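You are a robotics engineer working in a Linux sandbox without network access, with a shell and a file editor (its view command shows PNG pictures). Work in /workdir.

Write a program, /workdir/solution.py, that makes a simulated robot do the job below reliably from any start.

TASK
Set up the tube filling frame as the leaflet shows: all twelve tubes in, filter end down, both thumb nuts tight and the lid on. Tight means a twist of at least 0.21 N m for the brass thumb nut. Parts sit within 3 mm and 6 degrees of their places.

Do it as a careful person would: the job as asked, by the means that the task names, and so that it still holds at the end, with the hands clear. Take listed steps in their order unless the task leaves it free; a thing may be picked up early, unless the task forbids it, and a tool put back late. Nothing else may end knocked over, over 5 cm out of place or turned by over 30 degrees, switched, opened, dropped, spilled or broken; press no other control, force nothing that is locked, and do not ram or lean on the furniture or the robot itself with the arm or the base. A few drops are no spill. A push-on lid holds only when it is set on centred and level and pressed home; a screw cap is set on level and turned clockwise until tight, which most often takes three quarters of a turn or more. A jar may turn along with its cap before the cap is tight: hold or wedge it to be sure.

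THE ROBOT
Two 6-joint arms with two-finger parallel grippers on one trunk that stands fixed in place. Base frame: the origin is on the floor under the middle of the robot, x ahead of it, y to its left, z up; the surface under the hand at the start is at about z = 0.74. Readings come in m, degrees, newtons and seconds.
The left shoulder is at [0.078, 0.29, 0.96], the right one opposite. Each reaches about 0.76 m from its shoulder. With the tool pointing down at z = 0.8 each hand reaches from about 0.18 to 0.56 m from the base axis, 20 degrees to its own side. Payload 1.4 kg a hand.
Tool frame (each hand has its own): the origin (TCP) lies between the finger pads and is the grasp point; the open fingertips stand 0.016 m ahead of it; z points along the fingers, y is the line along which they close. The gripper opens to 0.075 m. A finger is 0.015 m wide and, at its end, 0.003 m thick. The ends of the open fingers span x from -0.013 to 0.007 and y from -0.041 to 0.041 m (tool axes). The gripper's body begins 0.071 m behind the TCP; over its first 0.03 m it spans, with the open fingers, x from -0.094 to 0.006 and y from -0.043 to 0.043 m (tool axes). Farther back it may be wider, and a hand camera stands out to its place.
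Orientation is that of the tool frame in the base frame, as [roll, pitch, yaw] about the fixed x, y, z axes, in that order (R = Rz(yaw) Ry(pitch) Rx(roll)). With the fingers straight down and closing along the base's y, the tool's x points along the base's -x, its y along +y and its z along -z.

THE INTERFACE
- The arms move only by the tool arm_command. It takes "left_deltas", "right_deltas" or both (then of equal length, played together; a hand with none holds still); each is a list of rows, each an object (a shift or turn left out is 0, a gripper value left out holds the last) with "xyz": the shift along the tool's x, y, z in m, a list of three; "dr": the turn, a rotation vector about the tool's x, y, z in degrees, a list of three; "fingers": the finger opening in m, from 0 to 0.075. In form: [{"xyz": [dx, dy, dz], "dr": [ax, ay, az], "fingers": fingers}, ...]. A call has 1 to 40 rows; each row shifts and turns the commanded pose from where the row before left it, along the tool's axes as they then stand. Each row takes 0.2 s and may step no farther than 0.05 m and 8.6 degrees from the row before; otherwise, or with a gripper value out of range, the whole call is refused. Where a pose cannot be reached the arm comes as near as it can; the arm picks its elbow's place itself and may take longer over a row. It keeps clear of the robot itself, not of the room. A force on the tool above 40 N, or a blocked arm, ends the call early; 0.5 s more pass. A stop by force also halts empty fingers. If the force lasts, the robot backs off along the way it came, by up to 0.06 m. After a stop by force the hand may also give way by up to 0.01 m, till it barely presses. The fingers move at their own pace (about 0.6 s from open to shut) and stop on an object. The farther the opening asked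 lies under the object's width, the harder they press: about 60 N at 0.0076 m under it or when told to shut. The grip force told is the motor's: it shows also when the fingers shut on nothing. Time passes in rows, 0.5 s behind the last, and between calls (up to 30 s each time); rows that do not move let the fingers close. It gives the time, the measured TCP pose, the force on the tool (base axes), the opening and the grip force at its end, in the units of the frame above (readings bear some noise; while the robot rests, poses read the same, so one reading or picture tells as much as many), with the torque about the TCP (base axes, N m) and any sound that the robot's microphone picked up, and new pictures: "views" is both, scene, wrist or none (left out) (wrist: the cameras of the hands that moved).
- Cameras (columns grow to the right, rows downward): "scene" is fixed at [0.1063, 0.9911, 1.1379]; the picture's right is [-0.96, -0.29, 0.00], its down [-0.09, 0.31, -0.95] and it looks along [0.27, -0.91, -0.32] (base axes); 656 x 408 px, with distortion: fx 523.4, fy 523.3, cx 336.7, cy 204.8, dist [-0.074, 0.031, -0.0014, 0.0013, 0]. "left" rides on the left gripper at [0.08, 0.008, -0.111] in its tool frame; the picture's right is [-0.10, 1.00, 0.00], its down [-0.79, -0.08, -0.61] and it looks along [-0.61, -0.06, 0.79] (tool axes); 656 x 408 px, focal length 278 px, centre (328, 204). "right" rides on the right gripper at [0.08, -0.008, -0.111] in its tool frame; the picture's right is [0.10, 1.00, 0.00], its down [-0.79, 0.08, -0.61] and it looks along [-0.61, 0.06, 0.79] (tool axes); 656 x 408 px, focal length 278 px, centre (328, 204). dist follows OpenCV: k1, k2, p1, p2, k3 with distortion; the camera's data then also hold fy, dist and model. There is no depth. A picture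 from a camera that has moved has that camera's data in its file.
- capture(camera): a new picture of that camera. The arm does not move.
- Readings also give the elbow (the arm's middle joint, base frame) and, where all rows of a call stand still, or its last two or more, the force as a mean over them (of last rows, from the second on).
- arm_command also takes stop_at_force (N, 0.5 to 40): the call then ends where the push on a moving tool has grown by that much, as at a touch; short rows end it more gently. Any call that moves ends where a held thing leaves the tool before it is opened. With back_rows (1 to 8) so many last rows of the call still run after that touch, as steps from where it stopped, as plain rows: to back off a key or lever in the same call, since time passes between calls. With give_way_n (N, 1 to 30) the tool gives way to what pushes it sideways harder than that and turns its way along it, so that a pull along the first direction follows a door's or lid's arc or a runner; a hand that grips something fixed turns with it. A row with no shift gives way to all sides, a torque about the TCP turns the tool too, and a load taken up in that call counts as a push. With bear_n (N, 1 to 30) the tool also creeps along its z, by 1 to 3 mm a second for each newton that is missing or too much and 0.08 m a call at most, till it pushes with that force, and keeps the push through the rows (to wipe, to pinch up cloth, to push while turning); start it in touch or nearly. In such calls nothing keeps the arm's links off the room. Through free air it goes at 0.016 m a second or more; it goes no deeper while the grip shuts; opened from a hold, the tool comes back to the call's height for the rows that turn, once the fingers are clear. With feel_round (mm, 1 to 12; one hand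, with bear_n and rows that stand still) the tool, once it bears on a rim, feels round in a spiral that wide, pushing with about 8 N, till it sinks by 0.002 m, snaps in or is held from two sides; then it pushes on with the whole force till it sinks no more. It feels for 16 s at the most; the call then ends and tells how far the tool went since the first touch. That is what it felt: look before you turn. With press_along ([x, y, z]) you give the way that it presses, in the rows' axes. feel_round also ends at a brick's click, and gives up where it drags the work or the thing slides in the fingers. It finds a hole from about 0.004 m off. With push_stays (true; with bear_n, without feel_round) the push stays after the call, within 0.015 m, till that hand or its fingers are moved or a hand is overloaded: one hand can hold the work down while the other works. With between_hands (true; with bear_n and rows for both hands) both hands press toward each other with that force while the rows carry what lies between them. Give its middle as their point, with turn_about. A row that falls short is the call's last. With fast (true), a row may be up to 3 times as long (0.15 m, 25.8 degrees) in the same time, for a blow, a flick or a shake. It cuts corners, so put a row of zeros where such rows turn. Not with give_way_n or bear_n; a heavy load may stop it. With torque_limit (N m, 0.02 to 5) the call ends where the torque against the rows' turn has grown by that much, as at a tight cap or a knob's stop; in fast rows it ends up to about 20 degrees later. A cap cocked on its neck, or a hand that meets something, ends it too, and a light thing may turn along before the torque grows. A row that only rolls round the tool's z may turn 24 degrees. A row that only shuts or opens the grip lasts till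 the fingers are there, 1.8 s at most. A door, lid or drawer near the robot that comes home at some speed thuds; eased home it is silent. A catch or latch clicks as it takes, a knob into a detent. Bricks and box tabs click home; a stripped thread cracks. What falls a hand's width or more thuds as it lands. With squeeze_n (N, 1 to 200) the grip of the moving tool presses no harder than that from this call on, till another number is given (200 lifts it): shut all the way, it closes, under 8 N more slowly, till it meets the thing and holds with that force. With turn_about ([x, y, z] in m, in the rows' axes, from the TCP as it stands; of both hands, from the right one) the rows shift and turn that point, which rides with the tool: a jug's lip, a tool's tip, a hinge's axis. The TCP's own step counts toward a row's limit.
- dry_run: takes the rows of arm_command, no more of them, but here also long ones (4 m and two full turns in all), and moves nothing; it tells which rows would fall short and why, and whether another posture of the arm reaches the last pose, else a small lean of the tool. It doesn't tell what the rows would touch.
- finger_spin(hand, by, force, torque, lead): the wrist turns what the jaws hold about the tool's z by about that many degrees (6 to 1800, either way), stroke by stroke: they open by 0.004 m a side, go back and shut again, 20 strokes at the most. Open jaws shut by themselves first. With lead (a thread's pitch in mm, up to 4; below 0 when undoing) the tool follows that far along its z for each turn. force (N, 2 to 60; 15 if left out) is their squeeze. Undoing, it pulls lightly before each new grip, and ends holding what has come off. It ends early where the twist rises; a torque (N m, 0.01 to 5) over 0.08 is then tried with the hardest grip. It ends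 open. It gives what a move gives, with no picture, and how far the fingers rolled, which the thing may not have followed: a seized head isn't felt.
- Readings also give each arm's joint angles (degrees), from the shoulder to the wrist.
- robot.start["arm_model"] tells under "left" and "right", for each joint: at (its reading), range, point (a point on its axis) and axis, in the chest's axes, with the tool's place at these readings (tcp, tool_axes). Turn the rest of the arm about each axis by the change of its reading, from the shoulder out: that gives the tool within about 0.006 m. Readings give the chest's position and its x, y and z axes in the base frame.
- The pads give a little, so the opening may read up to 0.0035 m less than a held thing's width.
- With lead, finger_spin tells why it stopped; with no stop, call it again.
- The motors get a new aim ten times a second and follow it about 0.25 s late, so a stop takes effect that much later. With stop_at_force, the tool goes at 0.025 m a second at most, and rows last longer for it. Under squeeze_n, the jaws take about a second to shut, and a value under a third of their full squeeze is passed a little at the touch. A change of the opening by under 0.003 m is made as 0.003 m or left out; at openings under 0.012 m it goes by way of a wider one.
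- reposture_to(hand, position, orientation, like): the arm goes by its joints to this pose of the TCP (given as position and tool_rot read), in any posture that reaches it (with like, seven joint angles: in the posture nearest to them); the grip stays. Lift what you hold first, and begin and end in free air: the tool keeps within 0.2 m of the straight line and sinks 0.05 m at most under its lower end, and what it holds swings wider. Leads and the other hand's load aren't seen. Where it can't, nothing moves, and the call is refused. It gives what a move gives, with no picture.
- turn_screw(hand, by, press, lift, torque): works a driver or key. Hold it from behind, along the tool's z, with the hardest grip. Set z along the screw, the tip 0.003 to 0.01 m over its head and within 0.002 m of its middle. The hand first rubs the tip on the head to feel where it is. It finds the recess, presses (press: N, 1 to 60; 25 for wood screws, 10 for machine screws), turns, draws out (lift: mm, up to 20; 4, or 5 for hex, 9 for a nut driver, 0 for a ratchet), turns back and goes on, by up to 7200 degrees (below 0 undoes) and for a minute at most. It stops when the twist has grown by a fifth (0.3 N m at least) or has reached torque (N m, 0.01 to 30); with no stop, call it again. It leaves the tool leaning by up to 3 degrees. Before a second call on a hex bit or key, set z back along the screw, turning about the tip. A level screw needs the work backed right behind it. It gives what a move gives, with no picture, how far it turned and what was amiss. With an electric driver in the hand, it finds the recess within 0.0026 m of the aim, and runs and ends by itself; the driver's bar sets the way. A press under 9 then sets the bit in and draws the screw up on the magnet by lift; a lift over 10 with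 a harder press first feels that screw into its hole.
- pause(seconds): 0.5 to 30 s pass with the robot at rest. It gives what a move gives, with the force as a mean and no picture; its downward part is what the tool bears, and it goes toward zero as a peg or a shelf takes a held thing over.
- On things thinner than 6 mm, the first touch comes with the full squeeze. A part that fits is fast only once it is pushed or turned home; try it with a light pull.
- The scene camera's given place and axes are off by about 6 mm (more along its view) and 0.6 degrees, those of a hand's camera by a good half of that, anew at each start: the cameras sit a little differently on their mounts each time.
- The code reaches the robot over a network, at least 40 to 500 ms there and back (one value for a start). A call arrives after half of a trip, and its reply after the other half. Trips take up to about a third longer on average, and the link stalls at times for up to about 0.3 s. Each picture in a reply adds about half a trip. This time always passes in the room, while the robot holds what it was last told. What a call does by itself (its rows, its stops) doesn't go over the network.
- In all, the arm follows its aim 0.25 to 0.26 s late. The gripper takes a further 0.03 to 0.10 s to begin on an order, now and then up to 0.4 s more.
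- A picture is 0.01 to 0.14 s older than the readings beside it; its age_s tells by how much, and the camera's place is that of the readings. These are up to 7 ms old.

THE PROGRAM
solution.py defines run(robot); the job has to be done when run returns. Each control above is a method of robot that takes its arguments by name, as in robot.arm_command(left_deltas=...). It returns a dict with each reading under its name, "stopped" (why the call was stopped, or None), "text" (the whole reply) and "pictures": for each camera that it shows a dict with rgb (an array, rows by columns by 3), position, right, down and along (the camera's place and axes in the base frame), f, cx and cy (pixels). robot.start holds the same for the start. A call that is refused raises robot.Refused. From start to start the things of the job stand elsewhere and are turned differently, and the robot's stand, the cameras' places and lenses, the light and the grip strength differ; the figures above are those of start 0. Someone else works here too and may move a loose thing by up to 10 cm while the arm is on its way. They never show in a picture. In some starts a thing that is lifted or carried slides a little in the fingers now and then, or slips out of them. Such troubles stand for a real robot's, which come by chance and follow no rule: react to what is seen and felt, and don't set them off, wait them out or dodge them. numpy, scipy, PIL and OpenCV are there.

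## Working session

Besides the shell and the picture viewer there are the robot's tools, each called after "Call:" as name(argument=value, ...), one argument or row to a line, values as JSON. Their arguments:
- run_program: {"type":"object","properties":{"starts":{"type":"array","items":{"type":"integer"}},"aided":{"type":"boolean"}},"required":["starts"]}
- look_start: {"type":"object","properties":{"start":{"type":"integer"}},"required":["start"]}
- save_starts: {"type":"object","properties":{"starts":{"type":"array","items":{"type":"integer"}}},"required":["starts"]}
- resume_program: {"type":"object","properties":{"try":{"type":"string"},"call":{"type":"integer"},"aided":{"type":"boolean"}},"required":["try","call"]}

Start 0 reads:
time_s: 0.0
left_position: [0.3018, 0.1431, 0.9964]
left_tool_rot: [-179.5, 0.1, 179.4]
left_contact_force: [-0.4, 0.6, -0.2]
left_torque: [-0.01, 0.0, -0.03]
left_opening: 0.0751
left_finger_force: 0.1
left_joint angles: [28.6, 11.6, 0.0, 88.0, 80.0, 89.6, 28.0]
left_elbow: [0.124, 0.265, 1.2189]
right_position: [0.3188, -0.1003, 0.9635]
right_tool_rot: [179.3, 0.1, -179.6]
right_contact_force: [-0.7, -0.8, 0.1]
right_torque: [0.0, -0.03, -0.01]
right_opening: 0.0751
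right_finger_force: 0.0
right_joint angles: [33.2, 19.6, 0.0, 85.2, 74.7, 89.5, 32.9]
right_elbow: [0.1511, -0.2402, 1.2088]
chest position: [-0.0, 0.0001, 0.9599]
chest axes: [[1.0, 0.0, 0.0], [0.0, 1.0, 0.0], [0.0, 0.0, 1.0]]
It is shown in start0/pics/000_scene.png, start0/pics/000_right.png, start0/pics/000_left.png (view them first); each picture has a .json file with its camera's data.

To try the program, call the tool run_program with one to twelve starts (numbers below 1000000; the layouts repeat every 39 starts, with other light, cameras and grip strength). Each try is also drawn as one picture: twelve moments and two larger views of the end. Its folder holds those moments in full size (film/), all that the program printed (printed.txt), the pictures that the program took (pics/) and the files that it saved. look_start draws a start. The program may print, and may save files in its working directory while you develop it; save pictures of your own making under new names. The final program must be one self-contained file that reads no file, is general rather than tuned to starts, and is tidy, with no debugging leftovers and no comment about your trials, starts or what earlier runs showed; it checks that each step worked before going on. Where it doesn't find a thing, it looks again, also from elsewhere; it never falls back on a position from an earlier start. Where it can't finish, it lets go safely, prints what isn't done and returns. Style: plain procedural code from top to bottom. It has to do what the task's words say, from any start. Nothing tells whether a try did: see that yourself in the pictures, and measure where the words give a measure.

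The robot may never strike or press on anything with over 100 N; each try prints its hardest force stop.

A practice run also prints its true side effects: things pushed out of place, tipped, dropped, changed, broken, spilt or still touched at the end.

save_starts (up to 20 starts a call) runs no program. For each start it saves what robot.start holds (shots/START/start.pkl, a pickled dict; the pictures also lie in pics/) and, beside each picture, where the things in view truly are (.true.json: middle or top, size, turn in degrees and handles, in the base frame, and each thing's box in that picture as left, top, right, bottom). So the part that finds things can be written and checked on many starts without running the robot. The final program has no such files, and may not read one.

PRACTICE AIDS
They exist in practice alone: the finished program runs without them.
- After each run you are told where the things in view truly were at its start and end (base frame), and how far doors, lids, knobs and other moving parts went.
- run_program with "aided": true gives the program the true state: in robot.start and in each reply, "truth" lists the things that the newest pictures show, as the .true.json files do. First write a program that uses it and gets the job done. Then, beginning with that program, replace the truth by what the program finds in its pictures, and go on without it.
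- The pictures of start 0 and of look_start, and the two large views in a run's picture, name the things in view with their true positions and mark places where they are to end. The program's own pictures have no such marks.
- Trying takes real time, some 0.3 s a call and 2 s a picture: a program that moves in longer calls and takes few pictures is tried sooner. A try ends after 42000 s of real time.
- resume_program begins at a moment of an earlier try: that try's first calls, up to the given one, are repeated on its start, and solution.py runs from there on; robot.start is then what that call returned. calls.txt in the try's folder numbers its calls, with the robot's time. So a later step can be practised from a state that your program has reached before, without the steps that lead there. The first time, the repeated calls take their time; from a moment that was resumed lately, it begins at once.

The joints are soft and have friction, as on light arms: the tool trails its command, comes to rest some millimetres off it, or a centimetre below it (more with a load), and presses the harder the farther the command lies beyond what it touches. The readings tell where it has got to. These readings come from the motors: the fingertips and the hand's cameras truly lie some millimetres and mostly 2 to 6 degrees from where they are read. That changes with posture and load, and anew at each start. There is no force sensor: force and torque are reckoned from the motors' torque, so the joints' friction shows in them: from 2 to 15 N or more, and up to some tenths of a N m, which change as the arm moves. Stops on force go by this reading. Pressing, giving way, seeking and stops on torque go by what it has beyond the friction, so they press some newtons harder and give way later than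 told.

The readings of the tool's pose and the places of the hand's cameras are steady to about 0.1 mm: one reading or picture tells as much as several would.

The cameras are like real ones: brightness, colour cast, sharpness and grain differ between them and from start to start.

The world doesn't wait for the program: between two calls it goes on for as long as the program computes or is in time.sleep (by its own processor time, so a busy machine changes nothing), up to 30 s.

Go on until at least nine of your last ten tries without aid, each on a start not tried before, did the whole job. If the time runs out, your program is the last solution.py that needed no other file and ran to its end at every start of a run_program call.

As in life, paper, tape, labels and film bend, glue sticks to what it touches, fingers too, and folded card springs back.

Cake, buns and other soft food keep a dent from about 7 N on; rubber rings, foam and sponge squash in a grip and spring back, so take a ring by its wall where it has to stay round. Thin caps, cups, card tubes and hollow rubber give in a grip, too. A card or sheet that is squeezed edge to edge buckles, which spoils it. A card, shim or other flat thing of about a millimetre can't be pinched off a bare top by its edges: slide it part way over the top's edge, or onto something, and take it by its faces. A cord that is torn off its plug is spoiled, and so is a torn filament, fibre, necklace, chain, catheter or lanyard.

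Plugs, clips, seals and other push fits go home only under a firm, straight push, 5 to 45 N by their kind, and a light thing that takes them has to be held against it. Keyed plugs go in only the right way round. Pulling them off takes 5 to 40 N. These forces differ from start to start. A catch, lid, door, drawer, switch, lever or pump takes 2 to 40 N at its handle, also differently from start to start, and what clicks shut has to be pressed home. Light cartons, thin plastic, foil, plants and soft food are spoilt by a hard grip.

```bash
cd /workdir; ls -laR . | head -100; nproc; free -g; python3 -V
```

```text
.:
total 16
drwxr-xr-x  4 agent agent 4096 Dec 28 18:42 .
drwxr-xr-x 22 root  root  4096 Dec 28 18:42 ..
drwxr-xr-x  2 agent agent 4096 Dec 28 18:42 pics
drwxr-xr-x  3 agent agent 4096 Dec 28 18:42 start0

./pics:
total 8
drwxr-xr-x 2 agent agent 4096 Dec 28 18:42 .
drwxr-xr-x 4 agent agent 4096 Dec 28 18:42 ..

./start0:
total 12
drwxr-xr-x 3 agent agent 4096 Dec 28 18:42 .
drwxr-xr-x 4 agent agent 4096 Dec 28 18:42 ..
drwxr-xr-x 2 agent agent 4096 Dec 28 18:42 pics

./start0/pics:
total 1236
drwxr-xr-x 2 agent agent   4096 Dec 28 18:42 .
drwxr-xr-x 3 agent agent   4096 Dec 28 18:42 ..
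-rw-r--r-- 1 agent agent    198 Jan  1  1970 000_left.json
-rw-r--r-- 1 agent agent 417005 Jan  1  1970 000_left.png
-rw-r--r-- 1 agent agent    197 Jan  1  1970 000_right.json
-rw-r--r-- 1 agent agent 386597 Jan  1  1970 000_right.png
-rw-r--r-- 1 agent agent    275 Jan  1  1970 000_scene.json
-rw-r--r-- 1 agent agent 436297 Jan  1  1970 000_scene.png
2
               total        used        free      shared  buff/cache   available
Mem:               3           0           3           0           0           3
Swap:              0           0           0
Python 3.13.15
```

View /workdir/start0/pics/000_scene.png

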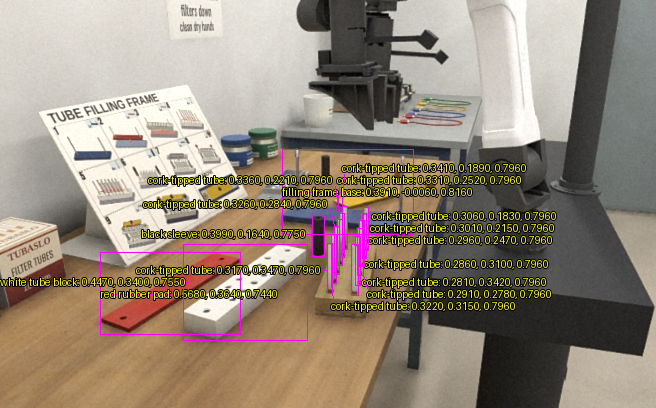

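View /workdir/start0/pics/000_right.png

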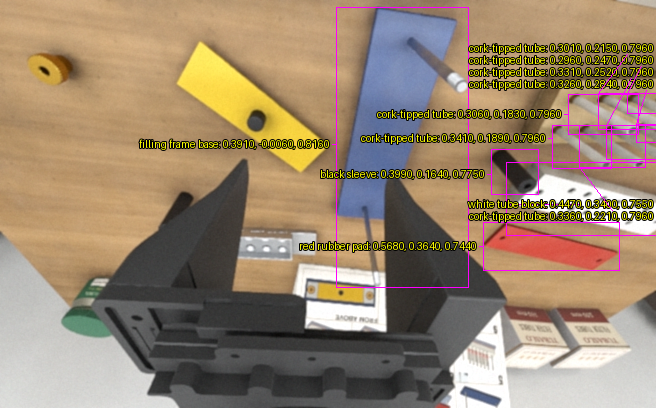

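View /workdir/start0/pics/000_left.png

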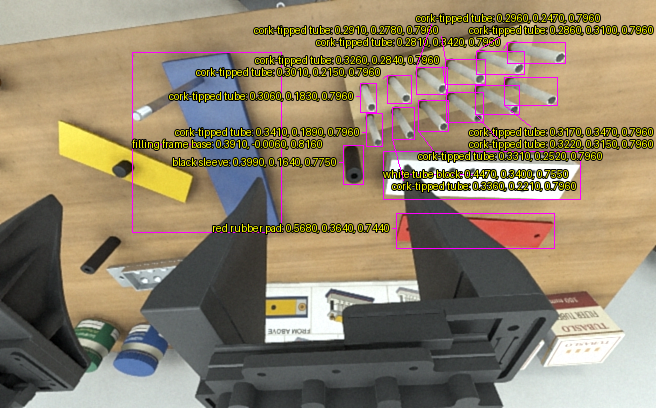

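Call:
save_starts(
  starts=[0,1,2,3,4,5,6,7,8,9,10,11,12,13,14,15,16,17,18,19],
)

```text
shots/0: start.pkl, pics/000_scene.true.json, pics/000_right.true.json, pics/000_left.true.json
shots/1: start.pkl, pics/000_scene.true.json, pics/000_right.true.json, pics/000_left.true.json
shots/2: start.pkl, pics/000_scene.true.json, pics/000_right.true.json, pics/000_left.true.json
shots/3: start.pkl, pics/000_scene.true.json, pics/000_right.true.json, pics/000_left.true.json
shots/4: start.pkl, pics/000_scene.true.json, pics/000_right.true.json, pics/000_left.true.json
shots/5: start.pkl, pics/000_scene.true.json, pics/000_right.true.json, pics/000_left.true.json
shots/6: start.pkl, pics/000_scene.true.json, pics/000_right.true.json, pics/000_left.true.json
shots/7: start.pkl, pics/000_scene.true.json, pics/000_right.true.json, pics/000_left.true.json
shots/8: start.pkl, pics/000_scene.true.json, pics/000_right.true.json, pics/000_left.true.json
shots/9: start.pkl, pics/000_scene.true.json, pics/000_right.true.json, pics/000_left.true.json
shots/10: start.pkl, pics/000_scene.true.json, pics/000_right.true.json, pics/000_left.true.json
shots/11: start.pkl, pics/000_scene.true.json, pics/000_right.true.json, pics/000_left.true.json
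shots/12: start.pkl, pics/000_scene.true.json, pics/000_right.true.json, pics/000_left.true.json
shots/13: start.pkl, pics/000_scene.true.json, pics/000_right.true.json, pics/000_left.true.json
shots/14: start.pkl, pics/000_scene.true.json, pics/000_right.true.json, pics/000_left.true.json
shots/15: start.pkl, pics/000_scene.true.json, pics/000_right.true.json, pics/000_left.true.json
shots/16: start.pkl, pics/000_scene.true.json, pics/000_right.true.json, pics/000_left.true.json
shots/17: start.pkl, pics/000_scene.true.json, pics/000_right.true.json, pics/000_left.true.json
shots/18: start.pkl, pics/000_scene.true.json, pics/000_right.true.json, pics/000_left.true.json
shots/19: start.pkl, pics/000_scene.true.json, pics/000_right.true.json, pics/000_left.true.json
```

```bash
cd /workdir; cat start0/pics/*.json; ls -R shots | head -40; pip list 2>/dev/null
```

```text
{"position": [0.2214, 0.154, 1.1074], "right": [0.1089, 0.994, -0.0107], "down": [0.7846, -0.0793, 0.6149], "along": [0.6103, -0.0753, -0.7885], "f": 277.6, "cx": 328.0, "cy": 204.0, "age_s": 0.026}{"position": [0.2375, -0.109, 1.0745], "right": [-0.1033, 0.9947, 0.0095], "down": [0.7849, 0.0757, 0.6151], "along": [0.6111, 0.071, -0.7884], "f": 277.6, "cx": 328.0, "cy": 204.0, "age_s": 0.038}{"position": [0.1063, 0.9911, 1.1379], "right": [-0.957, -0.2902, 0.0], "down": [-0.0942, 0.3106, -0.9459], "along": [0.2745, -0.9052, -0.3246], "f": 523.4, "cx": 336.7, "cy": 204.8, "fy": 523.3, "dist": [-0.074, 0.031, -0.0014, 0.0013, 0], "model": "radial", "age_s": 0.068}shots:
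0
1
10
11
12
13
14
15
16
17
18
19
2
3
4
5
6
7
8
9

shots/0:
pics
start.pkl

shots/0/pics:
000_left.json
000_left.png
000_left.true.json
000_right.json
000_right.png
000_right.true.json
000_scene.json
000_scene.png
000_scene.true.json

shots/1:
pics
start.pkl
```

```bash
cd /workdir; cat shots/0/pics/000_left.true.json; echo; python3 -c "
import pickle
d=pickle.load(open('shots/0/start.pkl','rb'))
for k,v in d.items():
    if k=='pictures':
        for c,p in v.items(): print(c,{a:(b if a!='rgb' else b.shape) for a,b in p.items()})
    else: print(k,repr(v))
"; python3 -c "
import cv2,numpy,scipy,PIL;print(cv2.__version__,numpy.__version__,scipy.__version__,PIL.__version__)
import pkgutil;print([m.name for m in pkgutil.iter_modules() if 'site-packages' in str(m.module_finder)])"; which gcc g++ cc
```

```text
{"time_s": 0.0, "things": [{"name": "filling frame base", "centre": [0.391, -0.006, 0.816], "size": [0.27, 0.08, 0.151], "yaw": -179.0, "tilt": 0, "foot_top_z": [0.74, 0.891], "box": [132, 52, 281, 232]}, {"name": "red rubber pad", "centre": [0.568, 0.364, 0.744], "size": [0.256, 0.056, 0.008], "yaw": -100.0, "tilt": 0, "foot_top_z": [0.74, 0.748], "box": [396, 213, 554, 248]}, {"name": "white tube block", "centre": [0.447, 0.34, 0.755], "size": [0.256, 0.056, 0.03], "yaw": -98.0, "tilt": 0, "foot_top_z": [0.74, 0.77], "box": [383, 151, 580, 199]}, {"name": "cork-tipped tube", "centre": [0.317, 0.347, 0.796], "size": [0.008, 0.008, 0.1], "yaw": -81.0, "tilt": 0, "foot_top_z": [0.746, 0.846], "box": [504, 77, 557, 105]}, {"name": "cork-tipped tube", "centre": [0.322, 0.315, 0.796], "size": [0.008, 0.008, 0.1], "yaw": -81.0, "tilt": 0, "foot_top_z": [0.746, 0.846], "box": [475, 85, 519, 114]}, {"name": "cork-tipped tube", "centre": [0.326, 0.284, 0.796], "size": [0.008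, 0.008, 0.1], "yaw": -81.0, "tilt": 0, "foot_top_z": [0.746, 0.846], "box": [446, 92, 483, 122]}, {"name": "cork-tipped tube", "centre": [0.331, 0.252, 0.796], "size": [0.008, 0.008, 0.1], "yaw": -81.0, "tilt": 0, "foot_top_z": [0.746, 0.846], "box": [418, 100, 448, 131]}, {"name": "cork-tipped tube", "centre": [0.336, 0.221, 0.796], "size": [0.008, 0.008, 0.1], "yaw": -81.0, "tilt": 0, "foot_top_z": [0.746, 0.846], "box": [392, 107, 414, 139]}, {"name": "cork-tipped tube", "centre": [0.341, 0.189, 0.796], "size": [0.008, 0.008, 0.1], "yaw": -81.0, "tilt": 0, "foot_top_z": [0.746, 0.846], "box": [366, 113, 382, 146]}, {"name": "cork-tipped tube", "centre": [0.281, 0.342, 0.796], "size": [0.008, 0.008, 0.1], "yaw": -81.0, "tilt": 0, "foot_top_z": [0.746, 0.846], "box": [507, 42, 565, 63]}, {"name": "cork-tipped tube", "centre": [0.286, 0.31, 0.796], "size": [0.008, 0.008, 0.1], "yaw": -81.0, "tilt": 0, "foot_top_z": [0.746, 0.846], "box": [476, 51, 524, 74]}, {"name": "cork-tipped tube", "centre": [0.291, 0.278, 0.796], "size": [0.008, 0.008, 0.1], "yaw": -81.0, "tilt": 0, "foot_top_z": [0.746, 0.846], "box": [445, 59, 485, 84]}, {"name": "cork-tipped tube", "centre": [0.296, 0.247, 0.796], "size": [0.008, 0.008, 0.1], "yaw": -81.0, "tilt": 0, "foot_top_z": [0.746, 0.846], "box": [416, 67, 447, 94]}, {"name": "cork-tipped tube", "centre": [0.301, 0.215, 0.796], "size": [0.008, 0.008, 0.1], "yaw": -81.0, "tilt": 0, "foot_top_z": [0.746, 0.846], "box": [387, 75, 411, 103]}, {"name": "cork-tipped tube", "centre": [0.306, 0.183, 0.796], "size": [0.008, 0.008, 0.1], "yaw": -81.0, "tilt": 0, "foot_top_z": [0.746, 0.846], "box": [360, 83, 376, 112]}, {"name": "black sleeve", "centre": [0.399, 0.164, 0.775], "size": [0.022, 0.022, 0.071], "yaw": 71.0, "tilt": 0, "foot_top_z": [0.74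, 0.811], "box": [343, 145, 363, 184]}]}
stopped None
text 'time_s: 0.0\nleft_position: [0.3018, 0.1431, 0.9964]\nleft_tool_rot: [-179.5, 0.1, 179.4]\nleft_contact_force: [-0.4, 0.6, -0.2]\nleft_torque: [-0.01, 0.0, -0.03]\nleft_opening: 0.0751\nleft_finger_force: 0.1\nleft_joint angles: [28.6, 11.6, 0.0, 88.0, 80.0, 89.6, 28.0]\nleft_elbow: [0.124, 0.265, 1.2189]\nright_position: [0.3188, -0.1003, 0.9635]\nright_tool_rot: [179.3, 0.1, -179.6]\nright_contact_force: [-0.7, -0.8, 0.1]\nright_torque: [0.0, -0.03, -0.01]\nright_opening: 0.0751\nright_finger_force: 0.0\nright_joint angles: [33.2, 19.6, 0.0, 85.2, 74.7, 89.5, 32.9]\nright_elbow: [0.1511, -0.2402, 1.2088]\nchest position: [-0.0, 0.0001, 0.9599]\nchest axes: [[1.0, 0.0, 0.0], [0.0, 1.0, 0.0], [0.0, 0.0, 1.0]]'
time_s 0.0
left_position [0.3018, 0.1431, 0.9964]
left_tool_rot [-179.5, 0.1, 179.4]
left_contact_force [-0.4, 0.6, -0.2]
left_torque [-0.01, 0.0, -0.03]
left_opening 0.0751
left_finger_force 0.1
left_joint angles [28.6, 11.6, 0.0, 88.0, 80.0, 89.6, 28.0]
left_elbow [0.124, 0.265, 1.2189]
right_position [0.3188, -0.1003, 0.9635]
right_tool_rot [179.3, 0.1, -179.6]
right_contact_force [-0.7, -0.8, 0.1]
right_torque [0.0, -0.03, -0.01]
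right_opening 0.0751
right_finger_force 0.0
right_joint angles [33.2, 19.6, 0.0, 85.2, 74.7, 89.5, 32.9]
right_elbow [0.1511, -0.2402, 1.2088]
chest position [-0.0, 0.0001, 0.9599]
chest axes [[1.0, 0.0, 0.0], [0.0, 1.0, 0.0], [0.0, 0.0, 1.0]]
scene {'position': array([0.1063, 0.9911, 1.1379]), 'right': array([-0.957 , -0.2902,  0.    ]), 'down': array([-0.0942,  0.3106, -0.9459]), 'along': array([ 0.2745, -0.9052, -0.3246]), 'f': 523.4, 'cx': 336.7, 'cy': 204.8, 'fy': 523.3, 'dist': array([-0.074 ,  0.031 , -0.0014,  0.0013,  0.    ]), 'model': 'radial', 'age_s': 0.068, 'rgb': (408, 656, 3)}
right {'position': array([ 0.2375, -0.109 ,  1.0745]), 'right': array([-0.1033,  0.9947,  0.0095]), 'down': array([0.7849, 0.0757, 0.6151]), 'along': array([ 0.6111,  0.071 , -0.7884]), 'f': 277.6, 'cx': 328.0, 'cy': 204.0, 'age_s': 0.038, 'rgb': (408, 656, 3)}
left {'position': array([0.2214, 0.154 , 1.1074]), 'right': array([ 0.1089,  0.994 , -0.0107]), 'down': array([ 0.7846, -0.0793,  0.6149]), 'along': array([ 0.6103, -0.0753, -0.7885]), 'f': 277.6, 'cx': 328.0, 'cy': 204.0, 'age_s': 0.026, 'rgb': (408, 656, 3)}
arm_model {'left': {'at': [28.62, 11.6, 0.0, 88.04, 80.01, 89.57, 27.98], 'range': [[-148.0, 173.0], [-88.0, 118.0], [0.0, 0.0], [2.0, 175.0], [-88.0, 88.0], [2.0, 178.0], [-118.0, 118.0]], 'point': [[0.06, 0.3, -0.0409], [0.0775, 0.2904, 0.0], [0.0775, 0.2904, 0.0], [0.1241, 0.265, 0.2586], [0.345, 0.1445, 0.2768], [0.3801, 0.1253, 0.203], [0.3455, 0.1439, 0.1675]], 'axis': [[0.0, 0.0, -1.0], [0.479, 0.8778, 0.0], [0.0, 0.0, 0.0], [0.479, 0.8778, 0.0], [0.479, 0.8778, 0.0], [0.8778, -0.479, 0.0062], [-0.0018, 0.0095, 1.0]], 'slides': [False, False, False, False, False, False, False], 'tcp': [0.3017, 0.1432, 0.0364], 'tool_axes': [[-0.9999, 0.0111, -0.0019], [0.0112, 0.9999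, -0.0095], [0.0018, -0.0095, -1.0]]}, 'right': {'at': [33.24, 19.65, 0.0, 85.19, 74.69, 89.52, 32.89], 'range': [[-148.0, 173.0], [-88.0, 118.0], [0.0, 0.0], [2.0, 175.0], [-88.0, 88.0], [2.0, 178.0], [-118.0, 118.0]], 'point': [[0.06, -0.3, -0.0409], [0.0767, -0.289, 0.0], [0.0767, -0.289, 0.0], [0.151, -0.2404, 0.2486], [0.3619, -0.1021, 0.2439], [0.3954, -0.0801, 0.1702], [0.3625, -0.1014, 0.1346]], 'axis': [[0.0, 0.0, 1.0], [-0.5482, 0.8364, 0.0], [0.0, 0.0, 0.0], [-0.5482, 0.8364, 0.0], [-0.5482, 0.8364, 0.0], [-0.8363, -0.5481, -0.0083], [0.0024, 0.0115, -0.9999]], 'slides': [False, False, False, False, False, False, False], 'tcp': [0.3188, -0.1002, 0.0035], 'tool_axes': [[-1.0, -0.0061, -0.0024], [-0.0062, 0.9999, 0.0115], [0.0024, 0.0115, -0.9999]]}}
4.12.0 2.3.5 1.16.1 12.3.0
['OpenGL', 'PIL', 'absl', 'etils', 'fsspec', 'glfw', 'importlib_resources', 'mujoco', 'numpy', 'scipy', 'typing_extensions', 'zipp']which: no gcc in (/usr/local/sbin:/usr/local/bin:/usr/sbin:/usr/bin:/sbin:/bin)
which: no g++ in (/usr/local/sbin:/usr/local/bin:/usr/sbin:/usr/bin:/sbin:/bin)
which: no cc in (/usr/local/sbin:/usr/local/bin:/usr/sbin:/usr/bin:/sbin:/bin)
```

```bash
cd /workdir; mkdir -p v; python3 -c "
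import cv2
for c in ['scene','left','right']:
    im=cv2.imread(f'shots/0/pics/000_{c}.png')
    cv2.imwrite(f'v/s0_{c}.png',cv2.resize(im,None,fx=2.4,fy=2.4,interpolation=cv2.INTER_CUBIC))
im=cv2.imread(f'shots/0/pics/000_scene.png')
cv2.imwrite('v/leaf.png',cv2.resize(im[75:275,30:250],None,fx=6,fy=6,interpolation=cv2.INTER_CUBIC))
"
```

```text
(no output)
```

View /workdir/v/s0_scene.png

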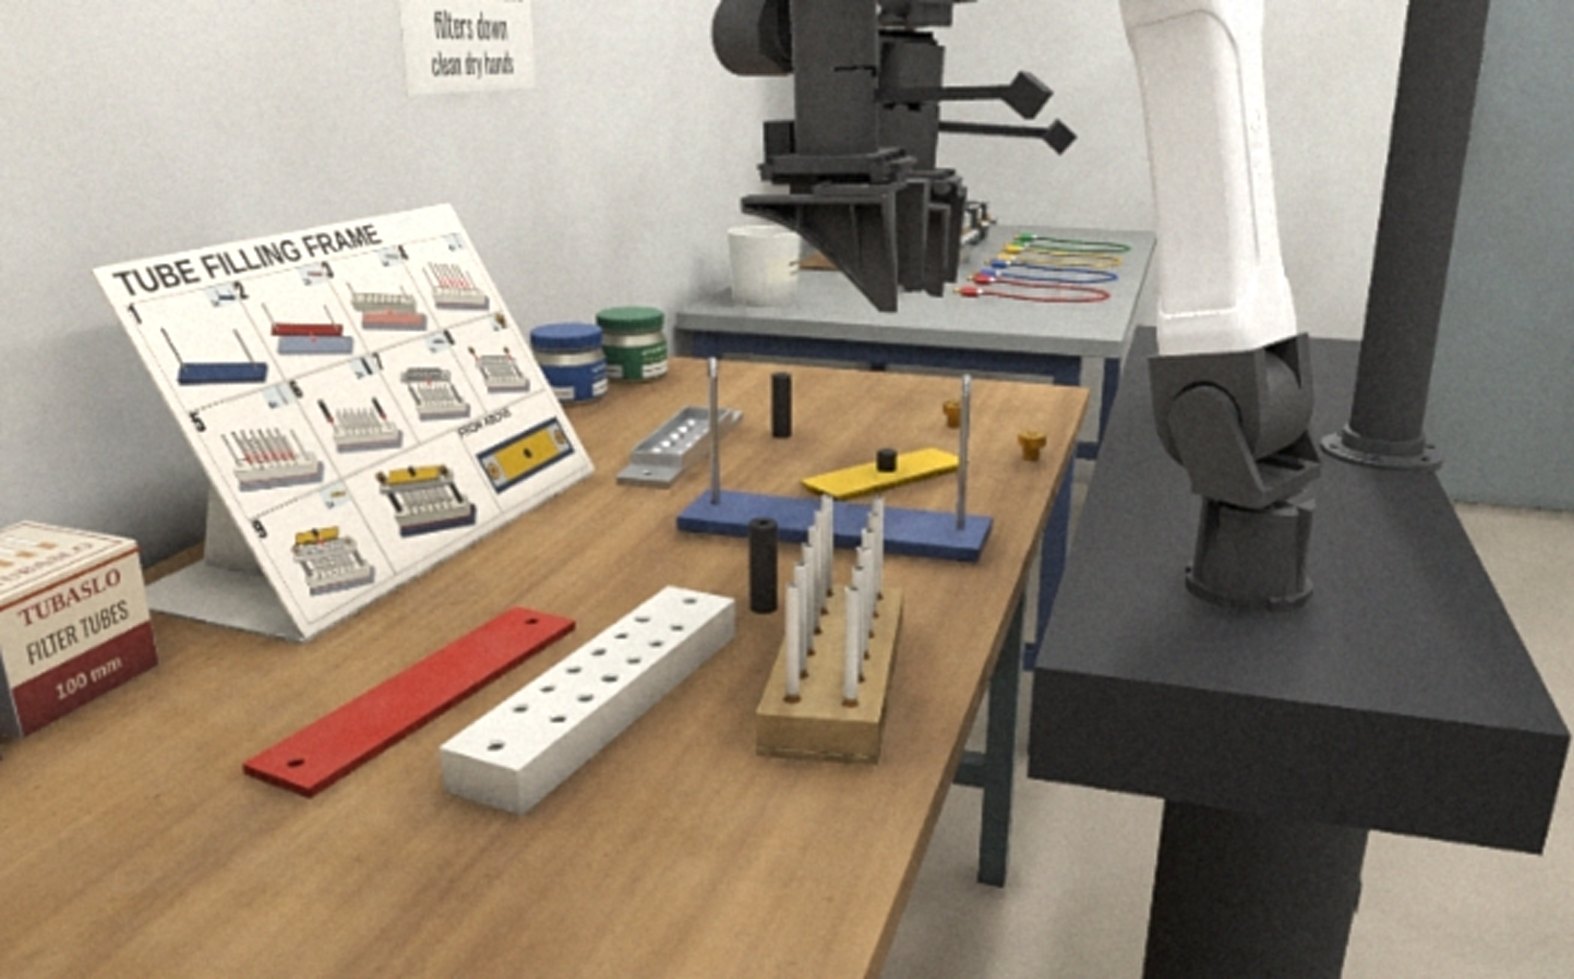

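View /workdir/v/leaf.png

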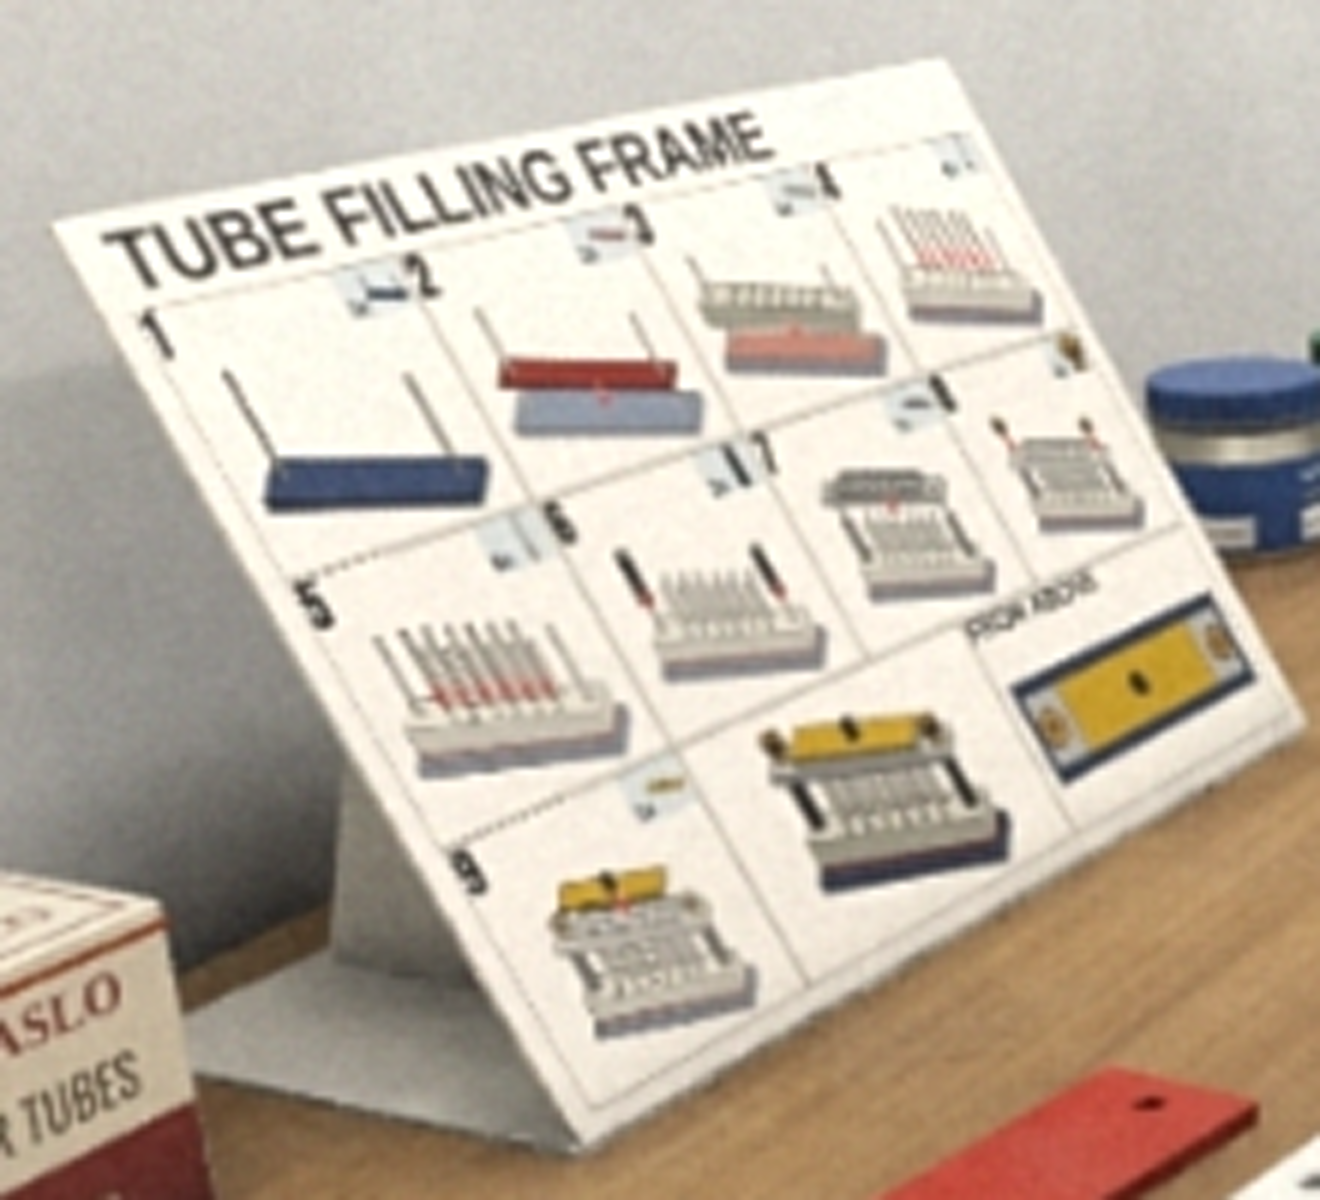

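Call:
save_starts(
  starts=[20,21,22,23,24,25,26,27,28,29,30,31,32,33,34,35,36,37,38,39],
)

```text
shots/20: start.pkl, pics/000_scene.true.json, pics/000_right.true.json, pics/000_left.true.json
shots/21: start.pkl, pics/000_scene.true.json, pics/000_right.true.json, pics/000_left.true.json
shots/22: start.pkl, pics/000_scene.true.json, pics/000_right.true.json, pics/000_left.true.json
shots/23: start.pkl, pics/000_scene.true.json, pics/000_right.true.json, pics/000_left.true.json
shots/24: start.pkl, pics/000_scene.true.json, pics/000_right.true.json, pics/000_left.true.json
shots/25: start.pkl, pics/000_scene.true.json, pics/000_right.true.json, pics/000_left.true.json
shots/26: start.pkl, pics/000_scene.true.json, pics/000_right.true.json, pics/000_left.true.json
shots/27: start.pkl, pics/000_scene.true.json, pics/000_right.true.json, pics/000_left.true.json
shots/28: start.pkl, pics/000_scene.true.json, pics/000_right.true.json, pics/000_left.true.json
shots/29: start.pkl, pics/000_scene.true.json, pics/000_right.true.json, pics/000_left.true.json
shots/30: start.pkl, pics/000_scene.true.json, pics/000_right.true.json, pics/000_left.true.json
shots/31: start.pkl, pics/000_scene.true.json, pics/000_right.true.json, pics/000_left.true.json
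shots/32: start.pkl, pics/000_scene.true.json, pics/000_right.true.json, pics/000_left.true.json
shots/33: start.pkl, pics/000_scene.true.json, pics/000_right.true.json, pics/000_left.true.json
shots/34: start.pkl, pics/000_scene.true.json, pics/000_right.true.json, pics/000_left.true.json
shots/35: start.pkl, pics/000_scene.true.json, pics/000_right.true.json, pics/000_left.true.json
shots/36: start.pkl, pics/000_scene.true.json, pics/000_right.true.json, pics/000_left.true.json
shots/37: start.pkl, pics/000_scene.true.json, pics/000_right.true.json, pics/000_left.true.json
shots/38: start.pkl, pics/000_scene.true.json, pics/000_right.true.json, pics/000_left.true.json
shots/39: start.pkl, pics/000_scene.true.json, pics/000_right.true.json, pics/000_left.true.json
```

```bash
cd /workdir; cat > truth.py <<'E'
import json,sys,pickle
def load(s):
    T={}
    for c in ['scene','left','right']:
        for t in json.load(open(f'shots/{s}/pics/000_{c}.true.json'))['things']:
            T[(t['name'],tuple(t.get('centre',t.get('top',[]))))]=t
    return list(T.values())
if __name__=='__main__':
  for s in map(int,sys.argv[1:]):
    d=pickle.load(open(f'shots/{s}/start.pkl','rb'))
    print('start',s,d['left_position'],d['right_position'],d['chest position'],d['pictures']['scene']['position'])
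    n=0
    for t in load(s):
        if 'tube' == t['name'][-4:]:
            n+=1
            if n>1: continue
        print('  ',{k:v for k,v in t.items() if k!='box'})
    print('   tubes',n)
E
python3 truth.py 0 1 2 3 4 5
python3 -c "
import cv2,numpy as np
for k in range(2):
  rows=[np.hstack([cv2.imread(f'shots/{s}/pics/000_scene.png') for s in range(9*k+3*r+1,9*k+3*r+4)]) for r in range(3)]
  cv2.imwrite(f'v/m{k}.png',np.vstack(rows))
"
```

```text
start 0 [0.3018, 0.1431, 0.9964] [0.3188, -0.1003, 0.9635] [-0.0, 0.0001, 0.9599] [0.1063 0.9911 1.1379]
   {'name': 'filling frame base', 'centre': [0.391, -0.006, 0.816], 'size': [0.27, 0.08, 0.151], 'yaw': -179.0, 'tilt': 0, 'foot_top_z': [0.74, 0.891]}
   {'name': 'red rubber pad', 'centre': [0.568, 0.364, 0.744], 'size': [0.256, 0.056, 0.008], 'yaw': -100.0, 'tilt': 0, 'foot_top_z': [0.74, 0.748]}
   {'name': 'white tube block', 'centre': [0.447, 0.34, 0.755], 'size': [0.256, 0.056, 0.03], 'yaw': -98.0, 'tilt': 0, 'foot_top_z': [0.74, 0.77]}
   {'name': 'cork-tipped tube', 'centre': [0.317, 0.347, 0.796], 'size': [0.008, 0.008, 0.1], 'yaw': -81.0, 'tilt': 0, 'foot_top_z': [0.746, 0.846]}
   {'name': 'black sleeve', 'centre': [0.399, 0.164, 0.775], 'size': [0.022, 0.022, 0.071], 'yaw': 71.0, 'tilt': 0, 'foot_top_z': [0.74, 0.811]}
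   tubes 12
start 1 [0.2807, 0.184, 1.0096] [0.2711, -0.0481, 0.9634] [0.0, 0.0001, 0.96] [0.0774 1.3013 1.2503]
   {'name': 'filling frame base', 'centre': [0.406, 0.12, 0.816], 'size': [0.27, 0.08, 0.151], 'yaw': -12.0, 'tilt': 0, 'foot_top_z': [0.74, 0.891]}
   {'name': 'red rubber pad', 'centre': [0.622, 0.271, 0.744], 'size': [0.256, 0.056, 0.008], 'yaw': -90.0, 'tilt': 0, 'foot_top_z': [0.74, 0.748]}
   {'name': 'white tube block', 'centre': [0.449, 0.402, 0.755], 'size': [0.256, 0.056, 0.03], 'yaw': -99.0, 'tilt': 0, 'foot_top_z': [0.74, 0.77]}
   {'name': 'cork-tipped tube', 'centre': [0.318, 0.404, 0.796], 'size': [0.008, 0.008, 0.1], 'yaw': -81.0, 'tilt': 0, 'foot_top_z': [0.746, 0.846]}
   {'name': 'black sleeve', 'centre': [0.427, -0.294, 0.775], 'size': [0.022, 0.022, 0.071], 'yaw': 18.0, 'tilt': 0, 'foot_top_z': [0.74, 0.811]}
   tubes 12
start 2 [0.3125, 0.4111, 0.9626] [0.2707, 0.0442, 0.964] [-0.0002, 0.0003, 0.9601] [-0.0737  0.937   1.1129]
   {'name': 'filling frame base', 'centre': [0.384, 0.164, 0.816], 'size': [0.27, 0.08, 0.151], 'yaw': 88.0, 'tilt': 0, 'foot_top_z': [0.74, 0.891]}
   {'name': 'red rubber pad', 'centre': [0.585, 0.437, 0.744], 'size': [0.256, 0.056, 0.008], 'yaw': -89.0, 'tilt': 0, 'foot_top_z': [0.74, 0.748]}
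   {'name': 'white tube block', 'centre': [0.504, 0.476, 0.755], 'size': [0.256, 0.056, 0.03], 'yaw': -90.0, 'tilt': 0, 'foot_top_z': [0.74, 0.77]}
   {'name': 'cork-tipped tube', 'centre': [0.387, 0.512, 0.796], 'size': [0.008, 0.008, 0.1], 'yaw': -113.0, 'tilt': 0, 'foot_top_z': [0.746, 0.846]}
   {'name': 'black sleeve', 'centre': [0.433, -0.269, 0.775], 'size': [0.022, 0.022, 0.071], 'yaw': -169.0, 'tilt': 0, 'foot_top_z': [0.74, 0.811]}
   tubes 12
start 3 [0.29, 0.1645, 0.985] [0.2664, -0.0583, 0.9626] [-0.0, -0.0001, 0.96] [0.0729 1.3242 1.2727]
   {'name': 'filling frame base', 'centre': [0.531, 0.087, 0.816], 'size': [0.27, 0.08, 0.151], 'yaw': -93.0, 'tilt': 0, 'foot_top_z': [0.74, 0.891]}
   {'name': 'red rubber pad', 'centre': [0.652, 0.332, 0.744], 'size': [0.256, 0.056, 0.008], 'yaw': 94.0, 'tilt': 0, 'foot_top_z': [0.74, 0.748]}
   {'name': 'white tube block', 'centre': [0.503, 0.415, 0.755], 'size': [0.256, 0.056, 0.03], 'yaw': -79.0, 'tilt': 0, 'foot_top_z': [0.74, 0.77]}
   {'name': 'cork-tipped tube', 'centre': [0.366, 0.454, 0.796], 'size': [0.008, 0.008, 0.1], 'yaw': -85.0, 'tilt': 0, 'foot_top_z': [0.746, 0.846]}
   {'name': 'black sleeve', 'centre': [0.441, 0.136, 0.775], 'size': [0.022, 0.022, 0.071], 'yaw': 148.0, 'tilt': 0, 'foot_top_z': [0.74, 0.811]}
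   tubes 12
start 4 [0.219, 0.5082, 1.0139] [0.2668, -0.0563, 0.9634] [0.0001, -0.0, 0.9601] [0.3012 0.9942 1.2673]
   {'name': 'filling frame base', 'centre': [0.636, 0.134, 0.816], 'size': [0.27, 0.08, 0.151], 'yaw': 167.0, 'tilt': 0, 'foot_top_z': [0.74, 0.891]}
   {'name': 'red rubber pad', 'centre': [0.728, 0.429, 0.744], 'size': [0.256, 0.056, 0.008], 'yaw': -73.0, 'tilt': 0, 'foot_top_z': [0.74, 0.748]}
   {'name': 'white tube block', 'centre': [0.612, 0.437, 0.755], 'size': [0.256, 0.056, 0.03], 'yaw': -90.0, 'tilt': 0, 'foot_top_z': [0.74, 0.77]}
   {'name': 'cork-tipped tube', 'centre': [0.526, 0.425, 0.796], 'size': [0.008, 0.008, 0.1], 'yaw': -92.0, 'tilt': 0, 'foot_top_z': [0.746, 0.846]}
   {'name': 'black sleeve', 'centre': [0.563, -0.025, 0.775], 'size': [0.022, 0.022, 0.071], 'yaw': 75.0, 'tilt': 0, 'foot_top_z': [0.74, 0.811]}
   tubes 12
start 5 [0.3413, 0.3955, 0.9635] [0.273, 0.0057, 0.9642] [-0.0001, 0.0001, 0.96] [-0.2442  1.3569  1.1401]
   {'name': 'filling frame base', 'centre': [0.531, 0.081, 0.816], 'size': [0.27, 0.08, 0.151], 'yaw': -166.0, 'tilt': 0, 'foot_top_z': [0.74, 0.891]}
   {'name': 'red rubber pad', 'centre': [0.657, 0.51, 0.744], 'size': [0.256, 0.056, 0.008], 'yaw': 90.0, 'tilt': 0, 'foot_top_z': [0.74, 0.748]}
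   {'name': 'white tube block', 'centre': [0.504, 0.439, 0.755], 'size': [0.256, 0.056, 0.03], 'yaw': -101.0, 'tilt': 0, 'foot_top_z': [0.74, 0.77]}
   {'name': 'cork-tipped tube', 'centre': [0.398, 0.521, 0.796], 'size': [0.008, 0.008, 0.1], 'yaw': -97.0, 'tilt': 0, 'foot_top_z': [0.746, 0.846]}
   {'name': 'black sleeve', 'centre': [0.429, 0.202, 0.775], 'size': [0.022, 0.022, 0.071], 'yaw': -142.0, 'tilt': 0, 'foot_top_z': [0.74, 0.811]}
   tubes 12
```

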